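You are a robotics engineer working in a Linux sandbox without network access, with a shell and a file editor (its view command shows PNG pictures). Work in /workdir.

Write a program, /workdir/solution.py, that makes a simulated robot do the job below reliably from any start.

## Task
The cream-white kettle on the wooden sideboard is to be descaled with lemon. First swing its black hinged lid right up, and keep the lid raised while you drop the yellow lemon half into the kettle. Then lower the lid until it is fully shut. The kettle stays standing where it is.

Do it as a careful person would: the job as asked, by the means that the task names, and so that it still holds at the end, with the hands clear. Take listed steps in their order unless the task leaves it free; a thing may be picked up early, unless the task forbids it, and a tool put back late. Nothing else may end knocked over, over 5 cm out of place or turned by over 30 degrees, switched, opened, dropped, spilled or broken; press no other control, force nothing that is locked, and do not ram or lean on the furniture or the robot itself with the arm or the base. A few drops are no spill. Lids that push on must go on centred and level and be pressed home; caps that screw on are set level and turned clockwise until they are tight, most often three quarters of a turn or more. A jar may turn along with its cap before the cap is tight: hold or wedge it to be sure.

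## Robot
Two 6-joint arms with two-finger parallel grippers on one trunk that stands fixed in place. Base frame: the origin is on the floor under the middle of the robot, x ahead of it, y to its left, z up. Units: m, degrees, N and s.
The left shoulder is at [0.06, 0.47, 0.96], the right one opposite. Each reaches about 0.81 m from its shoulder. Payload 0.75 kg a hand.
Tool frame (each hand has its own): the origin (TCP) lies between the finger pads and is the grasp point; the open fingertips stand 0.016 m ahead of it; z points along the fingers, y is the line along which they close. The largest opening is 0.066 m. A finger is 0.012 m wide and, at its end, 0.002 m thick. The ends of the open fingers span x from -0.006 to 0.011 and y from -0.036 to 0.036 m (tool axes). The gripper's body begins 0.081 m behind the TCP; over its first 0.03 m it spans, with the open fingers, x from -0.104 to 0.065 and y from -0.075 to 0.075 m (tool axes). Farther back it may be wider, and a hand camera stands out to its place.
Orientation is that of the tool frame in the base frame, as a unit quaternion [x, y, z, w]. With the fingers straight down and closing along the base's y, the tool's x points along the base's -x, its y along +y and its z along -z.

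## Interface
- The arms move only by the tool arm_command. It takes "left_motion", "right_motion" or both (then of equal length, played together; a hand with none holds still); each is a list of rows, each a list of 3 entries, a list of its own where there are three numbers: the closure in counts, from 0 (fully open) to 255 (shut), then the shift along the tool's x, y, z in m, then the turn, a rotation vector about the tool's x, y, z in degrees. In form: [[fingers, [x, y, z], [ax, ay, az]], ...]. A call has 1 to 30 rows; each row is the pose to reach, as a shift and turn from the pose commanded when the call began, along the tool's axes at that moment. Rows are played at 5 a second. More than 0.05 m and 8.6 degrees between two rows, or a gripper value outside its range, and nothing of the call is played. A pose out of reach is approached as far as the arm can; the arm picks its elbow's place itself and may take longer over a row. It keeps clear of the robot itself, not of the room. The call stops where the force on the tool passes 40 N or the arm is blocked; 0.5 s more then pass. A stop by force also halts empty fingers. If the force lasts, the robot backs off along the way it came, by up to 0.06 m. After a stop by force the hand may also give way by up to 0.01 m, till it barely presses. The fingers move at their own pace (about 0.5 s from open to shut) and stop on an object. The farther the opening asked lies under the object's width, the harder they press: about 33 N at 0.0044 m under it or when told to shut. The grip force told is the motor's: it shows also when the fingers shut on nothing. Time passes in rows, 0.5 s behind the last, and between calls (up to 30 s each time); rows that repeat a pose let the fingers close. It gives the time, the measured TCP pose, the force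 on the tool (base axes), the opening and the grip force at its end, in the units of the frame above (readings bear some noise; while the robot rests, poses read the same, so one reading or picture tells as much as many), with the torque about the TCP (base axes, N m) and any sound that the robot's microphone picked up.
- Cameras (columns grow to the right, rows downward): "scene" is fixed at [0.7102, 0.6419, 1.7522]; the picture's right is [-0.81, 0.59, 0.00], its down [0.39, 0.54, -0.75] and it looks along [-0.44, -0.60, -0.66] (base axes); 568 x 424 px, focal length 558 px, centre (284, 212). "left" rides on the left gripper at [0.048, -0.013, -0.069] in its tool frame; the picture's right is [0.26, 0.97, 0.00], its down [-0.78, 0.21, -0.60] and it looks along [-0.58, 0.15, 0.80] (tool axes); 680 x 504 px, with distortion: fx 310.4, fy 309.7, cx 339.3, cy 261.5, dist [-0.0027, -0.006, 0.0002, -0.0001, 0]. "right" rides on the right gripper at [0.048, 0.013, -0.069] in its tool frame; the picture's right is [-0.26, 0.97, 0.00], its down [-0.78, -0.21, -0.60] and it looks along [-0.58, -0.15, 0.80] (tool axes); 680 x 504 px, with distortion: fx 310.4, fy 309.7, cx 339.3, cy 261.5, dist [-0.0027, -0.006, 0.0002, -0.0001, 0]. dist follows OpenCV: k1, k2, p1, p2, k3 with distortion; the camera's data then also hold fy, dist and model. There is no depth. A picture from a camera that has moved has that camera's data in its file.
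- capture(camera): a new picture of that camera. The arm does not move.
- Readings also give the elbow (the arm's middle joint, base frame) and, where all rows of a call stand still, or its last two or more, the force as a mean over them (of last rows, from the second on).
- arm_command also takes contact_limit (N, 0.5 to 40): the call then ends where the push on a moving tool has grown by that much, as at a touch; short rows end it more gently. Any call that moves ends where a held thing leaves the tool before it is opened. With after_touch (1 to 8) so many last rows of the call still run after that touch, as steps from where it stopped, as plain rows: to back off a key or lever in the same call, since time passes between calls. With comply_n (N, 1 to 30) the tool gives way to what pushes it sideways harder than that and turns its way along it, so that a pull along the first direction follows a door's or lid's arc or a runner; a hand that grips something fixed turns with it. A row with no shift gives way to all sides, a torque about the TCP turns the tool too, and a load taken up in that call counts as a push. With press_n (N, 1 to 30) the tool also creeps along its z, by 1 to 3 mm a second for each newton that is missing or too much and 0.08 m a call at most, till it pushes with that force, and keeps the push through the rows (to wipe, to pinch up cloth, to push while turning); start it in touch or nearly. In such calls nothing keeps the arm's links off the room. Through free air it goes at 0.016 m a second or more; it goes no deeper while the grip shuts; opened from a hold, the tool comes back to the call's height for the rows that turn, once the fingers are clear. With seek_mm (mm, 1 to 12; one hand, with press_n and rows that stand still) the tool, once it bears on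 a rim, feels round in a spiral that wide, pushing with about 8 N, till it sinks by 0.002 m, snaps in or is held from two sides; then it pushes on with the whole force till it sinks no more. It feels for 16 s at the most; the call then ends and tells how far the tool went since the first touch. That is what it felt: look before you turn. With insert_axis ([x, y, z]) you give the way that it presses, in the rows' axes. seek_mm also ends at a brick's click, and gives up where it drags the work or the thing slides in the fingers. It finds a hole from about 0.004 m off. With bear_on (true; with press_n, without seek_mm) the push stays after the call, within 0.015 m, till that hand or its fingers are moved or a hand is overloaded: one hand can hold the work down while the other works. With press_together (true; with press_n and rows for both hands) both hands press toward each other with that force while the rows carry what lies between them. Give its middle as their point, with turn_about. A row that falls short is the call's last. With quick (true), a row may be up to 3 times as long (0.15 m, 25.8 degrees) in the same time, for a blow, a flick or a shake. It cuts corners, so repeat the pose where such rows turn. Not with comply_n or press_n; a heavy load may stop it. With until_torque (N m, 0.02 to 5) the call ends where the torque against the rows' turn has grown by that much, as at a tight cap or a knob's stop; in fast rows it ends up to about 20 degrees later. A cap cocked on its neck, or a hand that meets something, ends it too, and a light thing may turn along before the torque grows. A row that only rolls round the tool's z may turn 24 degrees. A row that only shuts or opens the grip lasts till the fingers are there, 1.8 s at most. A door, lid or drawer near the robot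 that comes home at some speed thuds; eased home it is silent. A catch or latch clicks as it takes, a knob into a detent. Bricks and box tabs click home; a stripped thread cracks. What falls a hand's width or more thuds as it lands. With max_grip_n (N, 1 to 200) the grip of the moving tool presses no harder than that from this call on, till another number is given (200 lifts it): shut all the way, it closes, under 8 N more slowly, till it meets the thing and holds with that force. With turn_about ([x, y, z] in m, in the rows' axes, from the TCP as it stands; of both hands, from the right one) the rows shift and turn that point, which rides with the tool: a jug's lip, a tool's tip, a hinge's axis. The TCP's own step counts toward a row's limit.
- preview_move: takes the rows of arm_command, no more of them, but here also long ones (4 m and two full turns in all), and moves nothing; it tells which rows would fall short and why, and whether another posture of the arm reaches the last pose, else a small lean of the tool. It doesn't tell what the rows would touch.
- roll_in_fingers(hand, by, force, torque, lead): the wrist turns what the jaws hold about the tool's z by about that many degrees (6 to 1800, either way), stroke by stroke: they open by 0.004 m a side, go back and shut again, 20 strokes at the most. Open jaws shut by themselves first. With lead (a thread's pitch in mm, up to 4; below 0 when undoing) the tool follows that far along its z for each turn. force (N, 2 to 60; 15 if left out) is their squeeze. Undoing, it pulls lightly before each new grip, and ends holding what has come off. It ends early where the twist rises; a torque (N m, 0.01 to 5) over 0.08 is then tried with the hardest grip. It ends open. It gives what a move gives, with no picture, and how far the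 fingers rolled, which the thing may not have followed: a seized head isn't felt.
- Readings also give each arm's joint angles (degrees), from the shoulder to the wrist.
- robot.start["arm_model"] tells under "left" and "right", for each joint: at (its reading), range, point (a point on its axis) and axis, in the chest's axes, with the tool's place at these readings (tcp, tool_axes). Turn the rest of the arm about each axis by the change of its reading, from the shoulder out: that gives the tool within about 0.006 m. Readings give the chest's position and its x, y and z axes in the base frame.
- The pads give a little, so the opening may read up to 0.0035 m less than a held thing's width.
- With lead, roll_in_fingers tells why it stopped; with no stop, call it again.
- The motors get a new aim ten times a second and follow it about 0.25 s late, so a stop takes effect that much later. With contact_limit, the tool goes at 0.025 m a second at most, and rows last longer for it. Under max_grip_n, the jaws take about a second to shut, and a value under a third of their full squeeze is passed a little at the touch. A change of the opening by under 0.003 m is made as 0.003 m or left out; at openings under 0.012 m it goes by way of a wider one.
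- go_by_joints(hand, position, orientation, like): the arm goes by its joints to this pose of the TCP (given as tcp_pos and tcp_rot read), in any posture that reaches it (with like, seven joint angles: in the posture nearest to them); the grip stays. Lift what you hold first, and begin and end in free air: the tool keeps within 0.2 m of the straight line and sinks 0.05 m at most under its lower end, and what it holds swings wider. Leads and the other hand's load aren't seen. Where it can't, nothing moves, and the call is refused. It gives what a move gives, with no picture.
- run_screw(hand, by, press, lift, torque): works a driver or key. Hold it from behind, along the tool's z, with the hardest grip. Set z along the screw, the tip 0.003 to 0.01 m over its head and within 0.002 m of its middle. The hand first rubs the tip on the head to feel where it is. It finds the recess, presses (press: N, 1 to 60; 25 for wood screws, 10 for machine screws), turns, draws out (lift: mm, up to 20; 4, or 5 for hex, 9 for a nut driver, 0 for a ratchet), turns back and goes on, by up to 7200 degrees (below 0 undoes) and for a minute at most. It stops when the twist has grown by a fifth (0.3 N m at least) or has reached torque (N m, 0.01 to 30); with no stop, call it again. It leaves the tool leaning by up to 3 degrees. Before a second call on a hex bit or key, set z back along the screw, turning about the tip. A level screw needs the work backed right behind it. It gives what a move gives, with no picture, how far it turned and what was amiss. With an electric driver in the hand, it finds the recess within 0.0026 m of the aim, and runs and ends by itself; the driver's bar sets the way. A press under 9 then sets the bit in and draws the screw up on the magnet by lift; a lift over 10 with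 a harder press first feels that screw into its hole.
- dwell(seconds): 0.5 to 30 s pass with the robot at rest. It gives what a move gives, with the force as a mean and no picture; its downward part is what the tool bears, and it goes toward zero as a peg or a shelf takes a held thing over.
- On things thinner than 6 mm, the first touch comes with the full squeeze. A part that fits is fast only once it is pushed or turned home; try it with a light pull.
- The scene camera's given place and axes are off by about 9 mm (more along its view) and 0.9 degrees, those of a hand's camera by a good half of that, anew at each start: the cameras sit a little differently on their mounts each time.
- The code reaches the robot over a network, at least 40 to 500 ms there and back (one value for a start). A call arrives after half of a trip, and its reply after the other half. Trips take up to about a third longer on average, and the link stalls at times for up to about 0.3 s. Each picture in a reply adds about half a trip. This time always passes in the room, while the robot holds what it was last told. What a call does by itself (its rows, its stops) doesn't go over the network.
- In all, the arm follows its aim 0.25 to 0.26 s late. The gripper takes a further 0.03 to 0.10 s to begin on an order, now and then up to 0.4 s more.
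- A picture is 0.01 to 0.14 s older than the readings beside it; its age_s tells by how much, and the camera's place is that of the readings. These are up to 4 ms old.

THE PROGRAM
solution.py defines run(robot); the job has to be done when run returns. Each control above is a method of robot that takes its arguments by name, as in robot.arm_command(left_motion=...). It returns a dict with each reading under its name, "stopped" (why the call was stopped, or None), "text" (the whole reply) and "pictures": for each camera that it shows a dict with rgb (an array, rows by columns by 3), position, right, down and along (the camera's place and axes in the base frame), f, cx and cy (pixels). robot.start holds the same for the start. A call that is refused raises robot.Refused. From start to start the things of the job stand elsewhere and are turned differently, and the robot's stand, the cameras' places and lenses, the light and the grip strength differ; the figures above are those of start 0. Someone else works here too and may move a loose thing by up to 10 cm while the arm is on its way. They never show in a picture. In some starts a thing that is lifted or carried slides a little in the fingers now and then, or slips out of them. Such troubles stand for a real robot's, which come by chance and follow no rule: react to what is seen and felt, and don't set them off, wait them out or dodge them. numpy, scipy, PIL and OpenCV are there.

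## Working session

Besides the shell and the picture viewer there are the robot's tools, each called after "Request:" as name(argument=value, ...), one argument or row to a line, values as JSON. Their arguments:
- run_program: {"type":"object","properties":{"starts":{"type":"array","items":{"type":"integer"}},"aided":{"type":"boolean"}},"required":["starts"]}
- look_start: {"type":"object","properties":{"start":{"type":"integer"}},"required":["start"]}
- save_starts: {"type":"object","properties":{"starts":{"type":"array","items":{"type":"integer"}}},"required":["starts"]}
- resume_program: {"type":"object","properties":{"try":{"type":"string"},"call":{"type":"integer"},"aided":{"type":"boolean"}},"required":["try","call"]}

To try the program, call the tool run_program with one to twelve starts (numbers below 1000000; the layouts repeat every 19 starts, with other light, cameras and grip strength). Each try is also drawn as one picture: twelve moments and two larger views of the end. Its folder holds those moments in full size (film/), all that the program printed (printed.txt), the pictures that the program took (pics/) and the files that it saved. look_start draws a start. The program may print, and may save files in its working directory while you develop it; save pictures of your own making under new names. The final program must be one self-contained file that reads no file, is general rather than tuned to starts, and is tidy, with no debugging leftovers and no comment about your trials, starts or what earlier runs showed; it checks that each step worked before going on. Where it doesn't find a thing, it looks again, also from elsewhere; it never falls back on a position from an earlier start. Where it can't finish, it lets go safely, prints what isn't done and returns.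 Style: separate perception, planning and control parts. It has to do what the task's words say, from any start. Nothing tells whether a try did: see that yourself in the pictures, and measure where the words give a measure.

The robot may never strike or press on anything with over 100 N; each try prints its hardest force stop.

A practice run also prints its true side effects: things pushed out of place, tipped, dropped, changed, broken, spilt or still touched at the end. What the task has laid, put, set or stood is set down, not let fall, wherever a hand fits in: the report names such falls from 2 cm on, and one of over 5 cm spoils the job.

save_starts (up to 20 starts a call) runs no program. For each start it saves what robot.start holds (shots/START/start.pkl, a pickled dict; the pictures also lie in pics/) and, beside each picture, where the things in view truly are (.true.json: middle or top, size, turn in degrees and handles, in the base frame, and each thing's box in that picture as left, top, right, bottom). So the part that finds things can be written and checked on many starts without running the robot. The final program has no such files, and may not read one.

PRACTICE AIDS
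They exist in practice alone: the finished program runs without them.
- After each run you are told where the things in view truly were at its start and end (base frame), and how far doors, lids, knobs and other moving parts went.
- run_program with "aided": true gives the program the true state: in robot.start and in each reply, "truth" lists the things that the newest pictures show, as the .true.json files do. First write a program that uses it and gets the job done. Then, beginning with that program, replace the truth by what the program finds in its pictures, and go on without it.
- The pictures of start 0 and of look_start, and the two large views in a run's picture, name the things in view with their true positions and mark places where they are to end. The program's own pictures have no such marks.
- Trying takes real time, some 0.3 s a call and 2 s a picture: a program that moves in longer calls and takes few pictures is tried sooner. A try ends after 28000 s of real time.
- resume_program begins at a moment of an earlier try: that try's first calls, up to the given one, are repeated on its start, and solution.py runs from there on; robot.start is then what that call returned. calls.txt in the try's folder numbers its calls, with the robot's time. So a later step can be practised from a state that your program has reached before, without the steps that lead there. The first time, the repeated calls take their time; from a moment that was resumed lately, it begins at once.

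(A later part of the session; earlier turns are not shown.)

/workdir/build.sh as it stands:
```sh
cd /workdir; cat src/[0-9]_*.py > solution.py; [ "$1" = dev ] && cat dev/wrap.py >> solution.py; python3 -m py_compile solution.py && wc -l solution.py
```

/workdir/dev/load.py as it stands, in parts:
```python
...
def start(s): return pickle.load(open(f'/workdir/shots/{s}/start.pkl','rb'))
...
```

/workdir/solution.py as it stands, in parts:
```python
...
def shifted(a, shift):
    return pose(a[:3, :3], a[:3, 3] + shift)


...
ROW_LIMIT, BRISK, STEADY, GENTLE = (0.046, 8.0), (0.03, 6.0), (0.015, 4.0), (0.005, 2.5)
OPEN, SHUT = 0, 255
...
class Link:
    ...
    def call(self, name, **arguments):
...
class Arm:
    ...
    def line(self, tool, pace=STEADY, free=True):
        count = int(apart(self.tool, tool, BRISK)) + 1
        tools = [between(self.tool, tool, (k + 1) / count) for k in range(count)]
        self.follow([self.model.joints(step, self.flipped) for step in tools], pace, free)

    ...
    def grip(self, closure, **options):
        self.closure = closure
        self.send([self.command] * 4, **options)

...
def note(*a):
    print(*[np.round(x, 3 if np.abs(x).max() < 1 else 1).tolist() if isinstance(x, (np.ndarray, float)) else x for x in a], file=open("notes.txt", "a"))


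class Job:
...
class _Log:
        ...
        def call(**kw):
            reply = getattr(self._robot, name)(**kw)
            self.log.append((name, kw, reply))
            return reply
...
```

```bash
cd /workdir; python3 - <<'E'
import pickle,glob
for f in sorted(glob.glob('runs/02[3-9]_*/log.pkl')+glob.glob('runs/03*/log.pkl')):
    log=pickle.load(open(f,'rb'))
    s=[(i,r['stopped'][12:70]) for i,(n,k,r) in enumerate(log) if r.get('stopped')]
    if s: print(f[5:17],s)
E
grep -h SETBACK runs/02[3-6]_*/notes.txt runs/030*/notes.txt | sort | uniq -c; grep -h dropped runs/03[1-3]*/notes.txt | tr '\n' ';'
```

```text
023_start200 [(38, 'ow 2 (right hand): the held thing left the tool; the comma'), (91, 'ow 2 (right hand): the force on the tool passed its limit ')]
023_start216 [(39, 'ow 1 (right hand): the held thing left the tool; the comma')]
024_start237 [(81, 'ow 11 (left hand): the held thing left the tool; the comma')]
025_start303 [(93, 'ow 5 (left hand): the force on the tool passed its limit a'), (110, 'ow 4 (left hand): the force on the tool passed its limit a'), (127, 'ow 6 (left hand): the force on the tool passed its limit a'), (144, 'ow 4 (left hand): the force on the tool passed its limit a')]
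025_start304 [(80, 'ow 5 (left hand): the held thing left the tool; the comman'), (96, 'ow 5 (left hand): the held thing left the tool; the comman')]
026_start309 [(44, 'ow 4 (right hand): the held thing left the tool; the comma')]
027_start310 [(86, 'ow 8 (left hand): the force on the tool passed its limit a')]
029_start214 [(98, 'ow 3 (left hand): the force on the tool passed its limit a')]
031_start233 [(99, 'ow 19 (right hand): the arm was blocked; the commanded pos')]
      1 SETBACK the fingers missed the spout
      2 SETBACK the knob is not in the fingers
      1 SETBACK the left arm was stopped: stopped in row 11 (left hand): the held thin
      2 SETBACK the left arm was stopped: stopped in row 4 (left hand): the force on t
      1 SETBACK the left arm was stopped: stopped in row 5 (left hand): the force on t
      2 SETBACK the left arm was stopped: stopped in row 5 (left hand): the held thing
      1 SETBACK the left arm was stopped: stopped in row 6 (left hand): the force on t
      5 SETBACK the lemon has moved
      2 SETBACK the lemon is not where it was seen
      1 SETBACK the right arm was stopped: stopped in row 4 (right hand): the held thi
dropped ['thud'] 0.514;dropped ['thud'] 0.333;dropped ['thud', 'thud'] 0.412;dropped ['thud', 'thud'] 0.338;dropped ['thud', 'thud'] 0.009;
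```

```bash
cd /workdir; cat > dev/fault2.py <<'E'


_done = []
_arc, _drop = Job.follow_arc, Job.drop_lemon


def _kind(job):
    return ["top", "up", "down"][int(sum(np.asarray(job.link.robot.start["pictures"]["scene"]["position"]) * 1e4)) % 3]


def _lose(job):
    arm = job.lid_arm
    _done.append(1)
    print("FAULT", _kind(job)); note("FAULT", _kind(job))
    here = arm.tool
    arm.grip(OPEN)
    arm.line(shifted(here, -0.03 * here[:3, 2]), GENTLE, free=False)
    job.link.call("dwell", seconds=1.5)
    arm.line(here, GENTLE, free=False)
    arm.grip(SHUT)
    note("width", arm.width, job.link.sounds)


def _farc(self, goal):
    before = self.lid_at
    _arc(self, goal)
    if not _done and 35 < goal < 50 and _kind(self) == ("up" if goal > before else "down"):
        _lose(self)


def _fdrop(self):
    if not _done and _kind(self) == "top":
        _lose(self)
    _drop(self)


Job.follow_arc, Job.drop_lemon = _farc, _fdrop
E
sh build.sh dev; cat dev/fault2.py >> solution.py
```

```text
1651 solution.py
```

Request:
run_program(
  starts=[223,221,219,203,243,227],
  aided=true,
)

```text
start 223: the program ran to its end; ended at 210 s after 103 calls; force stops 0; side effects: none; picture: runs/034_start223/film.png
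truly, at the start (base frame, m): kettle lid middle [0.361, 0.071, 1.099], turned to -0.0 degrees (shut 0.0, open 82.0); lemon half middle [0.361, 0.325, 0.915], turned 38.0 degrees; kettle middle [0.389, 0.07, 0.998], turned 0.0 degrees; tea cup middle [0.328, 0.45, 0.944], turned 5.0 degrees; tea cup middle [0.328, 0.57, 0.944], turned 0.0 degrees; capsule knob middle [0.51, -0.41, 1.02], turned to -0.0 degrees (shut 0.0, open 360.0); tea cup middle [0.438, 0.5, 0.944], turned 0.0 degrees; toy capsule middle [0.562, -0.464, 1.182], turned 2.0 degrees; toy capsule middle [0.563, -0.401, 1.182], turned -1.0 degrees; beer ticket key middle [0.436, -0.705, 1.17], slid to -0.0 (shut 0.0, open 0.004); toy capsule middle [0.562, -0.34, 1.182], turned 0.0 degrees; edamame ticket key middle [0.436, -0.705, 1.27], slid to -0.0 (shut 0.0, open 0.004); toy capsule middle [0.621, -0.463, 1.182], turned 3.0 degrees; toy capsule middle [0.562, -0.277, 1.182], turned 7.0 degrees; toy capsule middle [0.62, -0.4, 1.182], turned -3.0 degrees; teapot lid middle [0.548, 0.296, 1.029], turned -90.0 degrees
truly, at the end (base frame, m): kettle lid middle [0.366, 0.066, 1.099], turned to -0.0 degrees (shut 0.0, open 82.0); lemon half middle [0.383, 0.038, 0.933], turned 74.0 degrees; kettle middle [0.394, 0.064, 0.998], turned -4.0 degrees
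truly, parts that move: kettle lid turns from 0 (shut) to 82 (open) degrees: -0 at the start, -0 to 82 on the way, -0 at the end; capsule knob turns from 0 (shut) to 360 (open) degrees: -0 at the start, -0 to -0 on the way, -0 at the end; beer ticket key slides from 0 (shut) to 4 (open) mm: -0 at the start, -0 to -0 on the way, -0 at the end; edamame ticket key slides from 0 (shut) to 4 (open) mm: -0 at the start, -0 to -0 on the way, -0 at the end; candle drawer slides from 0 (shut) to 320 (open) mm: 0 at the start, 0 to 0 on the way, 0 at the end; kettle switch turns from 0 (shut) to 14 (open) degrees: -0 at the start, -0 to -0 on the way, 0 at the end; guest stick drawer slides from 0 (shut) to 320 (open) mm: 0 at the start, 0 to 0 on the way, 0 at the end
FAULT top

start 221: the program ran to its end; ended at 214 s after 105 calls; force stops 0; side effects: none; picture: runs/034_start221/film.png
truly, at the start (base frame, m): kettle lid middle [0.377, 0.085, 1.099], turned to -0.0 degrees (shut 0.0, open 82.0); lemon half middle [0.342, 0.318, 0.915], turned 163.0 degrees; kettle middle [0.374, 0.057, 0.998], turned -96.0 degrees; tea cup middle [0.328, 0.45, 0.944], turned 5.0 degrees; tea cup middle [0.328, 0.57, 0.944], turned 0.0 degrees; capsule knob middle [0.51, -0.41, 1.02], turned to -0.0 degrees (shut 0.0, open 360.0); tea cup middle [0.438, 0.5, 0.944], turned 0.0 degrees; toy capsule middle [0.562, -0.464, 1.182], turned 2.0 degrees; beer ticket key middle [0.436, -0.705, 1.17], slid to -0.0 (shut 0.0, open 0.004); toy capsule middle [0.563, -0.401, 1.182], turned -1.0 degrees; edamame ticket key middle [0.436, -0.705, 1.27], slid to -0.0 (shut 0.0, open 0.004); toy capsule middle [0.562, -0.34, 1.182], turned 0.0 degrees; toy capsule middle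 [0.621, -0.463, 1.182], turned 3.0 degrees; toy capsule middle [0.562, -0.277, 1.182], turned 7.0 degrees; toy capsule middle [0.62, -0.4, 1.182], turned -3.0 degrees; teapot lid middle [0.548, 0.296, 1.029], turned -90.0 degrees
truly, at the end (base frame, m): kettle lid middle [0.379, 0.083, 1.099], turned to -0.0 degrees (shut 0.0, open 82.0); lemon half middle [0.4, 0.051, 0.933], turned 161.0 degrees; kettle middle [0.376, 0.056, 0.998], turned -94.0 degrees; edamame ticket key middle [0.436, -0.705, 1.27], slid to -0.0 (shut 0.0, open 0.004); toy capsule middle [0.562, -0.464, 1.182], turned 2.0 degrees; toy capsule middle [0.563, -0.401, 1.182], turned -1.0 degrees; toy capsule middle [0.562, -0.34, 1.182], turned 0.0 degrees; beer ticket key middle [0.436, -0.705, 1.17], slid to -0.0 (shut 0.0, open 0.004); toy capsule middle [0.621, -0.463, 1.182], turned 3.0 degrees
truly, parts that move: kettle lid turns from 0 (shut) to 82 (open) degrees: -0 at the start, -0 to 82 on the way, -0 at the end; capsule knob turns from 0 (shut) to 360 (open) degrees: -0 at the start, -0 to -0 on the way, -0 at the end; beer ticket key slides from 0 (shut) to 4 (open) mm: -0 at the start, -0 to -0 on the way, -0 at the end; edamame ticket key slides from 0 (shut) to 4 (open) mm: -0 at the start, -0 to -0 on the way, -0 at the end; kettle switch turns from 0 (shut) to 14 (open) degrees: -0 at the start, -0 to -0 on the way, 0 at the end; guest stick drawer slides from 0 (shut) to 320 (open) mm: 0 at the start, 0 to 0 on the way, 0 at the end; candle drawer slides from 0 (shut) to 320 (open) mm: 0 at the start, 0 to 0 on the way, 0 at the end
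FAULT top

start 219: the program ran to its end; ended at 545 s after 261 calls; force stops 0; side effects: none; picture: runs/034_start219/film.png
truly, at the start (base frame, m): kettle lid middle [0.433, 0.066, 1.099], turned to -0.0 degrees (shut 0.0, open 82.0); lemon half middle [0.438, 0.265, 0.915], turned -82.0 degrees; kettle middle [0.461, 0.065, 0.998], turned 0.0 degrees; tea cup middle [0.4, 0.445, 0.944], turned 5.0 degrees; capsule knob middle [0.51, -0.46, 1.02], turned to -0.0 degrees (shut 0.0, open 360.0); tea cup middle [0.4, 0.565, 0.944], turned 0.0 degrees; toy capsule middle [0.563, -0.451, 1.182], turned -1.0 degrees; toy capsule middle [0.562, -0.514, 1.182], turned 2.0 degrees; toy capsule middle [0.562, -0.39, 1.182], turned 0.0 degrees; toy capsule middle [0.562, -0.327, 1.182], turned 7.0 degrees; tea cup middle [0.51, 0.495, 0.944], turned 0.0 degrees; beer ticket key middle [0.436, -0.755, 1.17], slid to -0.0 (shut 0.0, open 0.004); toy capsule middle [0.62, -0.45, 1.182], turned -3.0 degrees; toy capsule middle [0.621, -0.513, 1.182], turned 3.0 degrees; toy capsule middle [0.62, -0.39, 1.182], turned -4.0 degrees; brass token middle [0.38, -0.26, 0.905], turned -160.0 degrees
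truly, at the end (base frame, m): kettle lid middle [0.436, 0.059, 1.099], turned to -0.0 degrees (shut 0.0, open 82.0); kettle middle [0.464, 0.057, 0.998], turned -3.0 degrees; tea cup middle [0.4, 0.445, 0.944], turned 5.0 degrees
truly, parts that move: kettle lid turns from 0 (shut) to 82 (open) degrees: -0 at the start, -0 to 82 on the way, -0 at the end; capsule knob turns from 0 (shut) to 360 (open) degrees: -0 at the start, -0 to -0 on the way, -0 at the end; beer ticket key slides from 0 (shut) to 4 (open) mm: -0 at the start, -0 to -0 on the way, -0 at the end; candle drawer slides from 0 (shut) to 320 (open) mm: 0 at the start, 0 to 0 on the way, 0 at the end; kettle switch turns from 0 (shut) to 14 (open) degrees: -0 at the start, -0 to -0 on the way, 0 at the end; guest stick drawer slides from 0 (shut) to 320 (open) mm: 0 at the start, 0 to 0 on the way, 0 at the end
Setback: the fingers do not get down to the knob.
FAULT up
Setback: the knob is not in the fingers.

start 203: the program ran to its end; ended at 348 s after 187 calls; force stops 0; side effects: none; picture: runs/034_start203/film.png
truly, at the start (base frame, m): kettle lid middle [0.442, 0.022, 1.099], turned to -0.0 degrees (shut 0.0, open 82.0); lemon half middle [0.386, 0.211, 0.915], turned -89.0 degrees; kettle middle [0.44, -0.006, 0.998], turned -93.0 degrees; tea cup middle [0.4, 0.445, 0.944], turned 5.0 degrees; capsule knob middle [0.51, -0.46, 1.02], turned to -0.0 degrees (shut 0.0, open 360.0); tea cup middle [0.4, 0.565, 0.944], turned 0.0 degrees; toy capsule middle [0.563, -0.451, 1.182], turned -1.0 degrees; toy capsule middle [0.562, -0.514, 1.182], turned 2.0 degrees; toy capsule middle [0.562, -0.39, 1.182], turned 0.0 degrees; toy capsule middle [0.562,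 -0.327, 1.182], turned 7.0 degrees; tea cup middle [0.51, 0.495, 0.944], turned 0.0 degrees; beer ticket key middle [0.436, -0.755, 1.17], slid to -0.0 (shut 0.0, open 0.004); toy capsule middle [0.62, -0.45, 1.182], turned -3.0 degrees; toy capsule middle [0.621, -0.513, 1.182], turned 3.0 degrees; toy capsule middle [0.62, -0.39, 1.182], turned -4.0 degrees; brass token middle [0.38, -0.26, 0.905], turned -160.0 degrees
truly, at the end (base frame, m): kettle lid middle [0.443, 0.019, 1.099], turned to -0.0 degrees (shut 0.0, open 82.0); lemon half middle [0.471, -0.008, 0.932], turned -56.0 degrees; kettle middle [0.44, -0.009, 0.998], turned -96.0 degrees; toy capsule middle [0.563, -0.451, 1.182], turned -1.0 degrees; toy capsule middle [0.562, -0.514, 1.182], turned 2.0 degrees; toy capsule middle [0.562, -0.39, 1.182], turned 0.0 degrees; toy capsule middle [0.562, -0.327, 1.182], turned 7.0 degrees; toy capsule middle [0.62, -0.45, 1.182], turned -3.0 degrees; toy capsule middle [0.621, -0.513, 1.182], turned 3.0 degrees
truly, parts that move: kettle lid turns from 0 (shut) to 82 (open) degrees: -0 at the start, -0 to 82 on the way, -0 at the end; capsule knob turns from 0 (shut) to 360 (open) degrees: -0 at the start, -0 to -0 on the way, -0 at the end; beer ticket key slides from 0 (shut) to 4 (open) mm: -0 at the start, -0 to -0 on the way, -0 at the end; kettle switch turns from 0 (shut) to 14 (open) degrees: -0 at the start, -0 to -0 on the way, 0 at the end; guest stick drawer slides from 0 (shut) to 320 (open) mm: 0 at the start, 0 to 0 on the way, 0 at the end; candle drawer slides from 0 (shut) to 320 (open) mm: 0 at the start, 0 to 0 on the way, 0 at the end
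FAULT up
Setback: the knob is not in the fingers.

start 243: the program ran to its end; ended at 277 s after 140 calls; force stops 0; side effects: none; picture: runs/034_start243/film.png
truly, at the start (base frame, m): kettle lid middle [0.388, 0.021, 1.099], turned to -0.0 degrees (shut 0.0, open 82.0); lemon half middle [0.354, 0.193, 0.915], turned -5.0 degrees; kettle middle [0.416, 0.02, 0.998], turned 0.0 degrees; tea cup middle [0.355, 0.52, 0.944], turned 0.0 degrees; tea cup middle [0.355, 0.4, 0.944], turned 5.0 degrees; capsule knob middle [0.51, -0.46, 1.02], turned to -0.0 degrees (shut 0.0, open 360.0); toy capsule middle [0.563, -0.451, 1.182], turned -1.0 degrees; toy capsule middle [0.562, -0.514, 1.182], turned 2.0 degrees; toy capsule middle [0.562, -0.39, 1.182], turned 0.0 degrees; tea cup middle [0.465, 0.45, 0.944], turned 0.0 degrees; toy capsule middle [0.562, -0.327, 1.182], turned 7.0 degrees; beer ticket key middle [0.436, -0.755, 1.17], slid to -0.0 (shut 0.0, open 0.004); toy capsule middle [0.62, -0.45, 1.182], turned -3.0 degrees; toy capsule middle [0.62, -0.39, 1.182], turned -4.0 degrees; brass token middle [0.38, -0.26, 0.905], turned -160.0 degrees; green tea bottle cap middle [0.64, 0.52, 1.111], turned -90.0 degrees
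truly, at the end (base frame, m): kettle lid middle [0.389, 0.018, 1.099], turned to -0.0 degrees (shut 0.0, open 82.0); lemon half middle [0.399, -0.014, 0.933], turned 75.0 degrees; kettle middle [0.417, 0.016, 0.998], turned -2.0 degrees; tea cup middle [0.465, 0.45, 0.944], turned 0.0 degrees; green tea bottle cap middle [0.64, 0.52, 1.111], turned -90.0 degrees; green tea bottle middle [0.64, 0.52, 1.009], turned -90.0 degrees; teapot lid middle [0.575, 0.246, 1.029], turned -90.0 degrees; teapot middle [0.575, 0.25, 0.959], turned -90.0 degrees; candle drawer middle [0.443, 0.435, 0.757], slid to 0.0 (shut 0.0, open 0.32)
truly, parts that move: kettle lid turns from 0 (shut) to 82 (open) degrees: -0 at the start, -0 to 82 on the way, -0 at the end; capsule knob turns from 0 (shut) to 360 (open) degrees: -0 at the start, -0 to -0 on the way, -0 at the end; beer ticket key slides from 0 (shut) to 4 (open) mm: -0 at the start, -0 to -0 on the way, -0 at the end; candle drawer slides from 0 (shut) to 320 (open) mm: 0 at the start, 0 to 0 on the way, 0 at the end; kettle switch turns from 0 (shut) to 14 (open) degrees: -0 at the start, -0 to -0 on the way, 0 at the end; guest stick drawer slides from 0 (shut) to 320 (open) mm: 0 at the start, 0 to 0 on the way, 0 at the end
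FAULT down
Setback: the knob is not in the fingers.

start 227: the program ran to its end; ended at 276 s after 142 calls; force stops 0; side effects: none; picture: runs/034_start227/film.png
truly, at the start (base frame, m): kettle lid middle [0.42, -0.002, 1.099], turned to -0.0 degrees (shut 0.0, open 82.0); lemon half middle [0.33, 0.171, 0.915], turned 141.0 degrees; kettle middle [0.419, -0.03, 0.998], turned -89.0 degrees; tea cup middle [0.4, 0.411, 0.944], turned 0.0 degrees; brass token middle [0.38, -0.46, 0.905], turned -160.0 degrees; brass token middle [0.38, -0.42, 0.905], turned 73.0 degrees; toy capsule middle [0.562, -0.527, 1.182], turned 7.0 degrees; token tray middle [0.38, -0.42, 0.906], turned 0.0 degrees; brass token middle [0.38, -0.38, 0.905], turned -92.0 degrees; toy capsule middle [0.562, -0.59, 1.182], turned 0.0 degrees; tea cup middle [0.4, 0.291, 0.944], turned 5.0 degrees; capsule knob middle [0.51, -0.66, 1.02], turned to -0.0 degrees (shut 0.0, open 360.0); toy capsule middle [0.563, -0.651, 1.182], turned -1.0 degrees; toy capsule middle [0.622, -0.526, 1.182], turned -1.0 degrees; tea cup middle [0.51, 0.341, 0.944], turned 0.0 degrees; toy capsule middle [0.62, -0.59, 1.182], turned -4.0 degrees
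truly, at the end (base frame, m): kettle lid middle [0.419, -0.005, 1.099], turned to -0.0 degrees (shut 0.0, open 82.0); kettle middle [0.418, -0.033, 0.998], turned -91.0 degrees; tea cup middle [0.4, 0.411, 0.944], turned 0.0 degrees; tea cup middle [0.4, 0.291, 0.944], turned 5.0 degrees; tea cup middle [0.51, 0.341, 0.944], turned 0.0 degrees; green tea bottle cap middle [0.64, 0.32, 1.111], turned -90.0 degrees; toy capsule middle [0.562, -0.527, 1.182], turned 7.0 degrees; green tea bottle middle [0.64, 0.32, 1.009], turned -90.0 degrees; toy capsule middle [0.562, -0.59, 1.182], turned 0.0 degrees; toy capsule middle [0.563, -0.651, 1.182], turned -1.0 degrees; toy capsule middle [0.622, -0.526, 1.182], turned -1.0 degrees; toy capsule middle [0.562, -0.714, 1.182], turned 2.0 degrees; toy capsule middle [0.62, -0.59, 1.182], turned -4.0 degrees
truly, parts that move: kettle lid turns from 0 (shut) to 82 (open) degrees: -0 at the start, -0 to 82 on the way, -0 at the end; capsule knob turns from 0 (shut) to 360 (open) degrees: -0 at the start, -0 to -0 on the way, -0 at the end; kettle switch turns from 0 (shut) to 14 (open) degrees: -0 at the start, -0 to -0 on the way, 0 at the end; candle drawer slides from 0 (shut) to 320 (open) mm: 0 at the start, 0 to 0 on the way, 0 at the end; guest stick drawer slides from 0 (shut) to 320 (open) mm: 0 at the start, 0 to 0 on the way, 0 at the end
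FAULT down
Setback: the knob is not in the fingers.
```

```bash
cd /workdir; grep -A2 FAULT runs/034_start22[13]/notes.txt | cut -c1-140; echo; sed -n '1,/SETBACK/p' runs/034_start219/notes.txt | tail -24 | cut -c1-170; sed -n '/FAULT/,$p' runs/034_start227/notes.txt | cut -c1-130; grep -h dropped runs/034*/notes.txt | tr '\n' ';'
```

```text
runs/034_start221/notes.txt:FAULT top
runs/034_start221/notes.txt-width 0.022 []
runs/034_start221/notes.txt-ease [1.1, -0.1, -1.3] 0.44
--
runs/034_start223/notes.txt:FAULT top
runs/034_start223/notes.txt-width 0.021 []
runs/034_start223/notes.txt-ease [1.8, -0.8, -2.4] 0.731

ease [0.3, 0.8, 1.3] 0.266
ease [-0.944, -0.154, 0.29] 0.403
knob 0.022 [-1.3, -0.1, 0.5]
sight left 0.81 55 [7.8, 2.3, -2.8] 3.0
sight left 0.73 36 [-1.6, -1.5, -0.3] 1.5
ease [0.0, 1.7, 0.3] 0.358
spout [1.9, -0.1, -3.0]
catch 2 0.1 0.022 [0.0, -1.0, -0.0] [0.0, 0.0, 1.0] [1.0, 1.0, -11.0] [-0.0, 0.0, -1.0]
catch 4 0.2 0.022 [0.0, -1.0, -0.0] [0.0, 0.0, 3.0] [-7.0, -3.0, -15.0] [-0.0, 0.0, -0.0]
catch 6 0.6 0.022 [0.0, -1.0, -0.0] [0.0, -0.0, 5.0] [-9.0, -4.0, -16.0] [-1.0, -0.0, 0.0]
catch 8 4.9 0.022 [-0.0, -0.0, -1.0] [-1.0, 1.0, 3.0] [0.0, 1.0, -11.0] [-0.0, 0.0, 1.0]
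catch 10 13.1 0.022 [-0.0, -2.0, -4.0] [-2.0, 1.0, -1.0] [-12.0, -7.0, -14.0] [-1.0, -1.0, 1.0]
relaxed 13.4
lid 5.4 6.2 0.022 [0.4, -1.8, -0.7] [0.2, 0.1, -1.4] 27
sight right 0.84 56 [1.1, 1.6, -0.3] 1.5
sight right 0.53 30 [-2.1, 0.6, 0.8] 1.1
sight right 0.65 30 [-4.7, 0.4, 5.2] 2.8
grip 104.0 6.0 [-0.3, -0.3, -0.2, -2.5, -0.4, -0.4] 82.0
sight right 0.62 43 [4.9, -4.9, 1.6] 1.4
ease [-0.2, -1.7, 3.4] 0.639
ease [-3.5, 0.1, 5.4] 0.825
ease [-0.7, -0.9, 3.4] 0.603
ease [-2.1, -0.1, 4.0] 0.606
SETBACK the fingers do not get down to the knob
FAULT down
width 0.0 ['thud']
SETBACK the knob is not in the fingers
lid 12.0 11.6 0.066 [-0.1, 0.2, -0.1] [-0.1, 0.1, -0.5] 20
kettle [0.414, -0.011] -90.5 0.896
twist -3.6 0.748 80
sight right 0.75 80 [6.4, 1.1, -1.8] 4.4
grip 92.0 12.0 False [0.2, 1.0, 0.3, 0.1, 0.3, 0.4] 0.25
sight right 0.71 62 [-5.4, -3.2, -0.2] 1.9
sight right 0.87 55 [-0.287, 0.903, -0.141] 3.0
ease [0.9, 0.1, 2.0] 0.955
ease [-0.0, 0.2, 3.0] 0.484
ease [0.588, 0.011, 0.485] 0.315
knob 0.022 [0.655, 0.275, -0.512]
catch -2 -0.3 0.022 [0.0, 1.0, 1.0] [-0.0, 0.0, -1.0] [4.0, 9.0, 9.0] 
catch -4 -0.8 0.022 [-0.0, 0.0, 0.0] [-0.0, 0.0, -3.0] [2.0, 6.0, 10.0] 
catch -6 -1.3 0.022 [0.0, 1.0, 1.0] [-0.0, 1.0, -6.0] [2.0, 0.0, 10.0] 
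catch -8 -1.3 0.022 [-0.0, 1.0, 1.0] [-0.0, 1.0, -6.0] [4.0, 10.0, 14.0] 
catch -10 -3.2 0.021 [-0.0, 1.0, 0.0] [0.0, 1.0, -5.0] [5.0, 14.0, 15.0] 
relaxed -3.2
sight right 0.82 90 [1.8, 1.1, 5.0] 1.9
ajar 1.0 ['thud', 'click']
dropped ['thud'] 0.375;dropped ['thud'] 0.106;dropped ['thud'] 0.505;dropped ['thud'] 0.37;dropped ['thud'] 0.056;dropped ['thud'] 0.491;
```

```bash
cd /workdir && cat build.sh && wc -l src/*.py && cat src/1_geometry.py src/3_planning.py
```

```text
cd /workdir; cat src/[0-9]_*.py > solution.py; [ "$1" = dev ] && cat dev/wrap.py >> solution.py; python3 -m py_compile solution.py && wc -l solution.py
  176 src/1_geometry.py
  467 src/2_perception.py
  220 src/3_planning.py
  217 src/4_control.py
  516 src/5_task.py
 1596 total
"""Descale the kettle: one hand holds the lid up by its knob, the other drops the lemon half in.

Poses are 4 x 4 matrices, lengths metres, angles degrees. The kettle's frame stands on the
sideboard under the middle of the body, with x toward the hinge and the handle, and z up.
"""
from collections import namedtuple
from contextlib import suppress
from itertools import islice, product

import cv2
import numpy as np
from scipy.optimize import least_squares
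from scipy.spatial.distance import cdist
from scipy.spatial.transform import Rotation

# ----------------------------------------------------------------------------------------------
# Geometry: the things, the hand and the arm
# ----------------------------------------------------------------------------------------------

X, Y, Z = np.eye(3)

TOP_HEIGHT = 0.9
RIM_RADIUS, RIM_HEIGHT = 0.0564, 0.1945
LID_RADIUS, LID_HEIGHT, LID_FRONT = 0.0561, 0.199, -0.0398
HINGE = np.array([0.0625, 0.0, 0.199])
KNOB = np.array([-0.0111, 0.0, 0.2217])
SPOUT = np.array([-0.063, 0.0, 0.199])
LID_AJAR, LID_OPEN = 2.9, 82.0  # Ajar, the lid rests on its catch.
LEMON_RADIUS = 0.029

OPENING = 0.066
TIP_AHEAD = 0.016
UPPER_ARM, FOREARM, HAND_LENGTH, UPPER_ARM_BEND = 0.30585, 0.3, 0.1997, 11.227
SHOULDER = {"left": np.array([0.06, 0.47, 0.96]), "right": np.array([0.06, -0.47, 0.96])}
SENSE = {"left": -1.0, "right": 1.0}
JOINT_LOW = np.array([-175.0, -104.0, 2.0, -175.0, -105.0, -175.0])
JOINT_HIGH = np.array([175.0, 70.0, 178.0, 175.0, 126.0, 175.0])


def unit(v):
    return v / np.maximum(np.linalg.norm(v, axis=-1, keepdims=True), 1e-12)


def dot(a, b):
    return (a * b).sum(-1)


def ring(degrees):
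    """Level unit vectors at these bearings."""
    a = np.radians(degrees)
    return np.stack([np.cos(a), np.sin(a), 0 * a], -1)


def bearing(v):
    return np.degrees(np.arctan2(v[1], v[0]))


def wrap(degrees):
    return (degrees + 180) % 360 - 180


def turn(vector):
    """The rotation matrix of a rotation vector."""
    return cv2.Rodrigues(np.radians(np.asarray(vector, float)))[0]


def turn_of(matrix):
    return Rotation.from_matrix(matrix[:3, :3]).as_rotvec(degrees=True)


def pose(axes=np.eye(3), place=(0, 0, 0)):
    result = np.eye(4)
    result[:3, :3], result[:3, 3] = axes, place
    return result


def inverse(a):
    return pose(a[:3, :3].T, -a[:3, :3].T @ a[:3, 3])


def carry(a, points):
    return points @ a[:3, :3].T + a[:3, 3]


def shifted(a, shift):
    return pose(a[:3, :3], a[:3, 3] + shift)


def turned_about(point, vector):
    axes = turn(vector)
    return pose(axes, point - axes @ point)


def between(a, b, share):
    axes = a[:3, :3] @ turn(share * turn_of(inverse(a) @ b))
    return pose(axes, a[:3, 3] + share * (b[:3, 3] - a[:3, 3]))


def gap(a, b):
    """The distance and the angle between two poses."""
    return np.linalg.norm(a[:3, 3] - b[:3, 3]), np.linalg.norm(turn_of(inverse(a) @ b))


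def apart(a, b, limits):
    """The gap between two poses as a multiple of a distance or of an angle, whichever is more."""
    return np.max(np.divide(gap(a, b), limits))


def pointing(heading, dip, roll=0.0):
    """Tool axes for fingers that point along a heading and dip; with no roll the camera is on top."""
    return turn(heading * Z) @ turn((90 + dip) * Y) @ turn((180 + roll) * Z)


def lid_swing(angle):
    return turned_about(HINGE, angle * Y)


def body_radius(height):
    return np.minimum(0.0813 - 0.108 * height, 0.078)


def rim_curve(degrees):
    """Points of the rim, and how far each belongs to the spout."""
    spout = np.exp(-np.abs(wrap(degrees - 180) / 14.7) ** 1.5)[:, None]
    return ring(degrees) * (RIM_RADIUS + 0.0188 * spout) + (RIM_HEIGHT + 0.0036 * spout) * Z, spout[:, 0]


def handle_curve():
    far, top, bottom, bend = 0.1243, 0.1784, 0.0396, 0.0322
    arc = np.radians(np.linspace(10, 80, 5))
    x = np.r_[np.linspace(0.072, far - bend, 4), far - bend + bend * np.sin(arc), np.full(10, far),
              far - bend + bend * np.cos(arc), far - bend, 0.086]
    z = np.r_[np.full(4, top), top - bend + bend * np.cos(arc), np.linspace(top - bend, bottom + bend, 10),
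              bottom + bend - bend * np.sin(arc), bottom, bottom]
    return np.stack([x, 0 * x, z], 1)


def tool_pose(side, joints):
    waist, shoulder, elbow, forearm_roll, wrist, roll = joints
    sense = SENSE[side]
    base = turn(sense * waist * Z)
    upper = base @ turn((shoulder + UPPER_ARM_BEND) * Y)
    lower = base @ turn((shoulder + elbow) * Y)
    hand = lower @ turn(sense * forearm_roll * Z) @ turn(wrist * Y) @ turn(sense * roll * Z)
    return pose(hand, SHOULDER[side] + UPPER_ARM * upper[:, 2] + FOREARM * lower[:, 2] + HAND_LENGTH * hand[:, 2])


def wrist_place(tool):
    return tool[:3, 3] - HAND_LENGTH * tool[:3, 2]


def stretch(side, tool):
    return np.linalg.norm(wrist_place(tool) - SHOULDER[side])


def joints_for(side, tool, flipped=False):
    """The joint angles for a tool pose, elbow up, with the wrist bent one way or the other.

    A pose out of reach gives the nearly stretched arm that points at it.
    """
    to_wrist = wrist_place(tool) - SHOULDER[side]
    span = np.clip(np.linalg.norm(to_wrist), 0.05, UPPER_ARM + FOREARM - 0.002)
    bend = np.degrees(np.arccos((span ** 2 - UPPER_ARM ** 2 - FOREARM ** 2) / (2 * UPPER_ARM * FOREARM)))
    lift = np.degrees(np.arccos((span ** 2 + UPPER_ARM ** 2 - FOREARM ** 2) / (2 * UPPER_ARM * span)))
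    lean = np.degrees(np.arctan2(np.hypot(*to_wrist[:2]), to_wrist[2])) - lift
    waist = bearing(to_wrist)
    hand = (turn(waist * Z) @ turn((lean + bend) * Y)).T @ tool[:3, :3]
    way = -1.0 if flipped else 1.0
    forearm_roll = bearing(way * hand[:2, 2])
    wrist = way * np.degrees(np.arccos(np.clip(hand[2, 2], -1, 1)))
    roll = bearing(way * hand[2, :2] * [-1, 1])
    sense = SENSE[side]
    return np.array([sense * waist, lean - UPPER_ARM_BEND, bend + UPPER_ARM_BEND,
                     sense * forearm_roll, wrist, sense * roll])


# ----------------------------------------------------------------------------------------------
# Planning: hands and kettle are sets of balls (x, y, z, radius); the least strained pose is chosen
# ----------------------------------------------------------------------------------------------

LEMON_IN_HAND = np.array([0.004, 0.0, TIP_AHEAD])
LEMON_HOVER = 0.13
LOW_THINGS = 0.09  # The height of cups and the like.
HOUSING = np.array([-0.104, 0.0, -0.1])
FINGER_EDGE = np.array([-0.004, 0.0, 0.007])
DROP_POINT = np.array([-0.006, 0.0, RIM_HEIGHT + 0.035])


def balls(points, radius):
    return np.c_[points, np.broadcast_to(radius, len(points))]


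def placed(at, some_balls):
    return balls(carry(at, some_balls[:, :3]), some_balls[:, 3])


def clearance(a, b):
    return (cdist(a[:, :3], b[:, :3]) - a[:, 3:] - b[:, 3]).min()


def palm_balls():
    """The gripper behind its fingers: the rail, the camera above it, the housing below it and the wrist."""
    pairs = np.array([(0.008, 0.064, -0.086, 0.016), (-0.01, 0.064, -0.086, 0.016), (0.0, 0.03, -0.088, 0.022),
                      (0.052, 0.013, -0.078, 0.018), (-0.095, 0.009, -0.111, 0.014), (-0.078, 0.009, -0.12, 0.014)])
    middle = [(-0.045, 0.0, -0.118, 0.025), (0.0, 0.0, -0.14, 0.035), (0.0, 0.0, -0.19, 0.04)]
    return np.vstack([pairs, pairs * [1, -1, 1, 1], middle])


def hand_balls(opening):
    finger = np.array([(0.004, 0.003, 0.01, 0.006), (0.002, 0.007, -0.012, 0.012),
                       (-0.002, 0.011, -0.036, 0.019), (-0.004, 0.014, -0.06, 0.024)]) + [0, opening / 2, 0, 0]
    return np.vstack([finger, finger * [1, -1, 1, 1], palm_balls()])


def kettle_balls():
    """The body with its rim, handle and switch."""
    bearings = np.arange(0.0, 360, 15)
    wall = [balls((body_radius(height) - 0.02) * ring(bearings) + height * Z, 0.02)
            for height in np.linspace(0.02, 0.175, 9)]
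    switch = [(0.055, -0.097, 0.022, 0.025)]
    return np.vstack(wall + [balls(rim_curve(bearings)[0], 0.003), balls(handle_curve(), 0.012), switch])


def lid_balls(angle):
    lid = np.vstack([radius * ring(np.arange(0.0, 360, 15)) + LID_HEIGHT * Z for radius in (0.025, LID_RADIUS - 0.003)])
    lid[:, 0] = np.maximum(lid[:, 0], LID_FRONT + 0.003)
    return placed(lid_swing(angle), balls(lid, 0.005))


def shortfall(value, wanted):
    """Zero while the value is as large as wanted, one where nothing is left of it."""
    return max(0.0, 1 - value / wanted) ** 2


def strain(model, tool, flipped):
    """Grows as a pose nears the end of the arm's reach, a joint's limit or the straight wrist; 1 is at it."""
    joints = model.joints(tool, flipped)
    travel_left = np.minimum(joints - JOINT_LOW, JOINT_HIGH - joints).min()
    return (shortfall(model.spare_reach(tool) - 0.002, 0.015) + shortfall(travel_left - 3, 12)
            + shortfall(abs(joints[4]) - 8, 15))


def joint_torques(model, joints, force, couple):
    """The torques with which the joints exert a force at the TCP and a couple."""
    tool = model.tool(joints)
    return np.array([dot(force, (near - tool)[:3, 3]) + dot(couple, np.radians(turn_of(near @ inverse(tool))))
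                     for near in map(model.tool, joints + np.degrees(1e-4) * np.eye(6))]) / 1e-4


def holding(point, in_hand, heading, dip, roll=0.0):
    """The tool pose that has this point at a place between its fingers."""
    axes = pointing(heading, dip, roll)
    return pose(axes, point - axes @ in_hand)


def stood_off(tool, back, up):
    """The tool pose drawn back level, against the way it points, and raised."""
    return shifted(tool, up * Z - back * ring(bearing(tool[:, 2])))


def knob_in_hand(dip):
    """Where the knob sits between the pads: as deep as the fingers' lower edges allow over the lid."""
    return np.array([np.interp(dip, (6, 12), (0.002, 0.0035)), 0.0, np.interp(dip, (6, 12), (0.008, 0.004))])


def plan_knob_grip(model, kettle, top, wrist_ways):
    """A grip on the knob, from the side, that can follow the lid up to `top` and then leaves the mouth free.

    The outstretched arm is kept turned toward the middle, away from what stands to the sides.
    Gives the tool pose in the frame of the shut kettle, and the way the wrist is bent for it.
    """
    palm, body = palm_balls(), kettle_balls()
    over_mouth = balls(DROP_POINT + np.outer([0.0, 0.04, 0.08], Z), 0.04)
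    swings = [lid_swing(angle) for angle in np.linspace(0, top - 2, 5)]

    def cost(grip, dip, flipped):
        tools = [kettle @ swing @ grip for swing in swings]
        outward = sum(shortfall(SENSE[model.side] * bearing(wrist_place(tool) - SHOULDER[model.side]) - 23, 6)
                      for tool in tools)
        room = min(clearance(placed(swing @ grip, palm), body) for swing in swings)
        free = clearance(placed(lid_swing(LID_OPEN) @ grip, palm), over_mouth)
        return (10 * max(strain(model, tool, flipped) for tool in tools) + 3 * shortfall(dip - 3, 8)
                + 20 * shortfall(room, 0.022) + 2 * shortfall(free, 0.06) + 25 * outward
                + 2 * shortfall(model.spare_reach(tools[0]), 0.06) + 0.3 * (grip[0, 2] ** 2 + grip[2, 2] ** 2))

    options = []
    for flank, skew, dip, flipped in product((-90, 90), range(-40, 41, 2), (6, 8, 10, 12, 15), wrist_ways):
        grip = holding(KNOB, knob_in_hand(dip), flank + skew, dip)
        if model.spare_reach(kettle @ grip) > -0.05:
            options.append((cost(grip, dip, flipped), grip, flipped))
    return min(options, key=lambda option: option[0], default=(0, None, None))[1:]


def plan_hold_down(model, kettle, obstacles):
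    """The tool pose that lays the lower edge of the shut fingers across the spout, clear of the lid."""
    palm, point = palm_balls(), carry(kettle, SPOUT)
    outward = bearing(point - SHOULDER[model.side])

    def cost(tool, skew, dip):
        tools = (tool, stood_off(tool, 0.04, 0.04))
        return (10 * max(strain(model, t, False) for t in tools) + ((dip - 22) / 15) ** 2
                + (wrap(bearing(tool[:, 2]) - outward) / 90) ** 2 + (skew / 120) ** 2
                + 10 * shortfall(min(clearance(placed(t, palm), obstacles) for t in tools), 0.025))

    options = []
    for skew, dip in product(range(-100, 101, 5), (20, 25, 30)):
        tool = holding(point, FINGER_EDGE, bearing(kettle[:, 0]) + skew, dip)
        options.append((cost(tool, skew, dip), tool))
    return min(options, key=lambda option: option[0])[1]


def knob_approach(side, kettle, grip, share, back, up):
    """A pose on the way to the knob, turned by a share of the angle to the arm's own direction."""
    tool, knob = kettle @ grip, carry(kettle, KNOB)
    swing = share * wrap(bearing(knob - SHOULDER[side]) - bearing(tool[:, 2]))
    return turned_about(knob, swing * Z) @ stood_off(tool, back, up)


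def plan_drop(model, kettle, obstacles, coming_from):
    """The tool pose that holds the lemon over the mouth, with the jaws level and the camera looking in."""
    hand = hand_balls(OPENING)
    point = carry(kettle, DROP_POINT)
    outward = bearing(point - SHOULDER[model.side])

    def cost(tool, dip, roll):
        tools = (tool, drop_approach(tool))
        twist = model.joints(tool, False)[5] - model.joints(coming_from, False)[5]
        return (10 * max(strain(model, t, False) for t in tools) + ((dip - 40) / 40) ** 2 + (roll / 25) ** 2
                + (twist / 250) ** 2
                + 10 * shortfall(min(clearance(placed(t, hand), obstacles) for t in tools), 0.025))

    options = []
    for skew, dip, roll in product(range(-50, 51, 5), range(20, 56, 5), (-10, 0, 10)):
        tool = holding(point, LEMON_IN_HAND - 0.01 * Z, outward + skew, dip, roll)
        options.append((cost(tool, dip, roll), tool))
    return min(options, key=lambda option: option[0])[1]


def drop_approach(drop):
    return stood_off(drop, 0.07, 0.03)


def pinching(point, axes):
    """The tool pose whose fingertips come down to the point's level on both sides of it."""
    return pose(axes, point - axes @ LEMON_IN_HAND + 0.005 * abs(axes[2, 0]) * Z)


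def plan_lemon_grip(model, point, kettle, obstacles, failed):
    """The tool pose for taking the lemon from above, unlike those that have failed at this place.

    The jaws close across the sideboard, where there is most room, and the palm stays over low things.
    """
    hand = hand_balls(OPENING)
    inward = -90.0 * np.sign(point[1] - kettle[1, 3])

    def cost(tool, skew, dip):
        tools = [shifted(tool, height * Z) for height in np.linspace(0, LEMON_HOVER, 4)]
        housing = carry(tool, HOUSING)
        over_top = np.interp(housing[0] - point[0], (-0.1, 0), (0, 1))
        overhang = over_top * shortfall(housing[2] - TOP_HEIGHT - LOW_THINGS, 0.025)
        alike = sum(np.exp(-np.sum(np.divide(gap(tool, other), (0.04, 45.0)) ** 2)) for other in failed)
        return (10 * max(strain(model, t, False) for t in tools[:3]) + (skew / 60) ** 2 + ((dip - 100) / 30) ** 2
                + 10 * shortfall(min(clearance(placed(t, hand), obstacles) for t in tools), 0.025)
                + 1.5 * overhang + 12 * alike)

    options = []
    for skew, dip in product(range(-120, 121, 10), (50, 60, 70, 80, 90, 95, 100)):
        tool = pinching(point, pointing(inward + skew, dip))
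        options.append((cost(tool, skew, dip), tool))
    return min(options, key=lambda option: option[0])[1]


def plan_route(model, start, end, obstacles):
    """Joint waypoints from start to end, with a detour where the direct way passes too near to something.

    The detour leads upward and along the sideboard, never out over its front edge.
    """
    hand = np.vstack([hand_balls(OPENING), [*LEMON_IN_HAND, LEMON_RADIUS]])
    middle = model.tool((start + end) / 2)
    away = np.sign(middle[1, 3] - obstacles[:, 1].mean()) * Y

    def cost(via):
        steps = np.vstack([np.linspace(start, via, 8)[2:], np.linspace(via, end, 8)[1:-2]])
        room = min(clearance(placed(model.tool(joints), hand), obstacles) for joints in steps)
        return 10 * shortfall(room, 0.04) + np.linalg.norm(via - (start + end) / 2) / 100

    detours = [model.joints(shifted(middle, out * away + up * Z), False)
               for out, up in product((0, 0.04, 0.08), repeat=2)]
    return [min([(start + end) / 2] + detours, key=cost), end]


def lookout(waist):
    """Joint angles that hold the hand high and drawn in, with its camera on the sideboard."""
    return np.array([waist, -35.0, 85.0, 0.0, 112.0, 0.0])
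```

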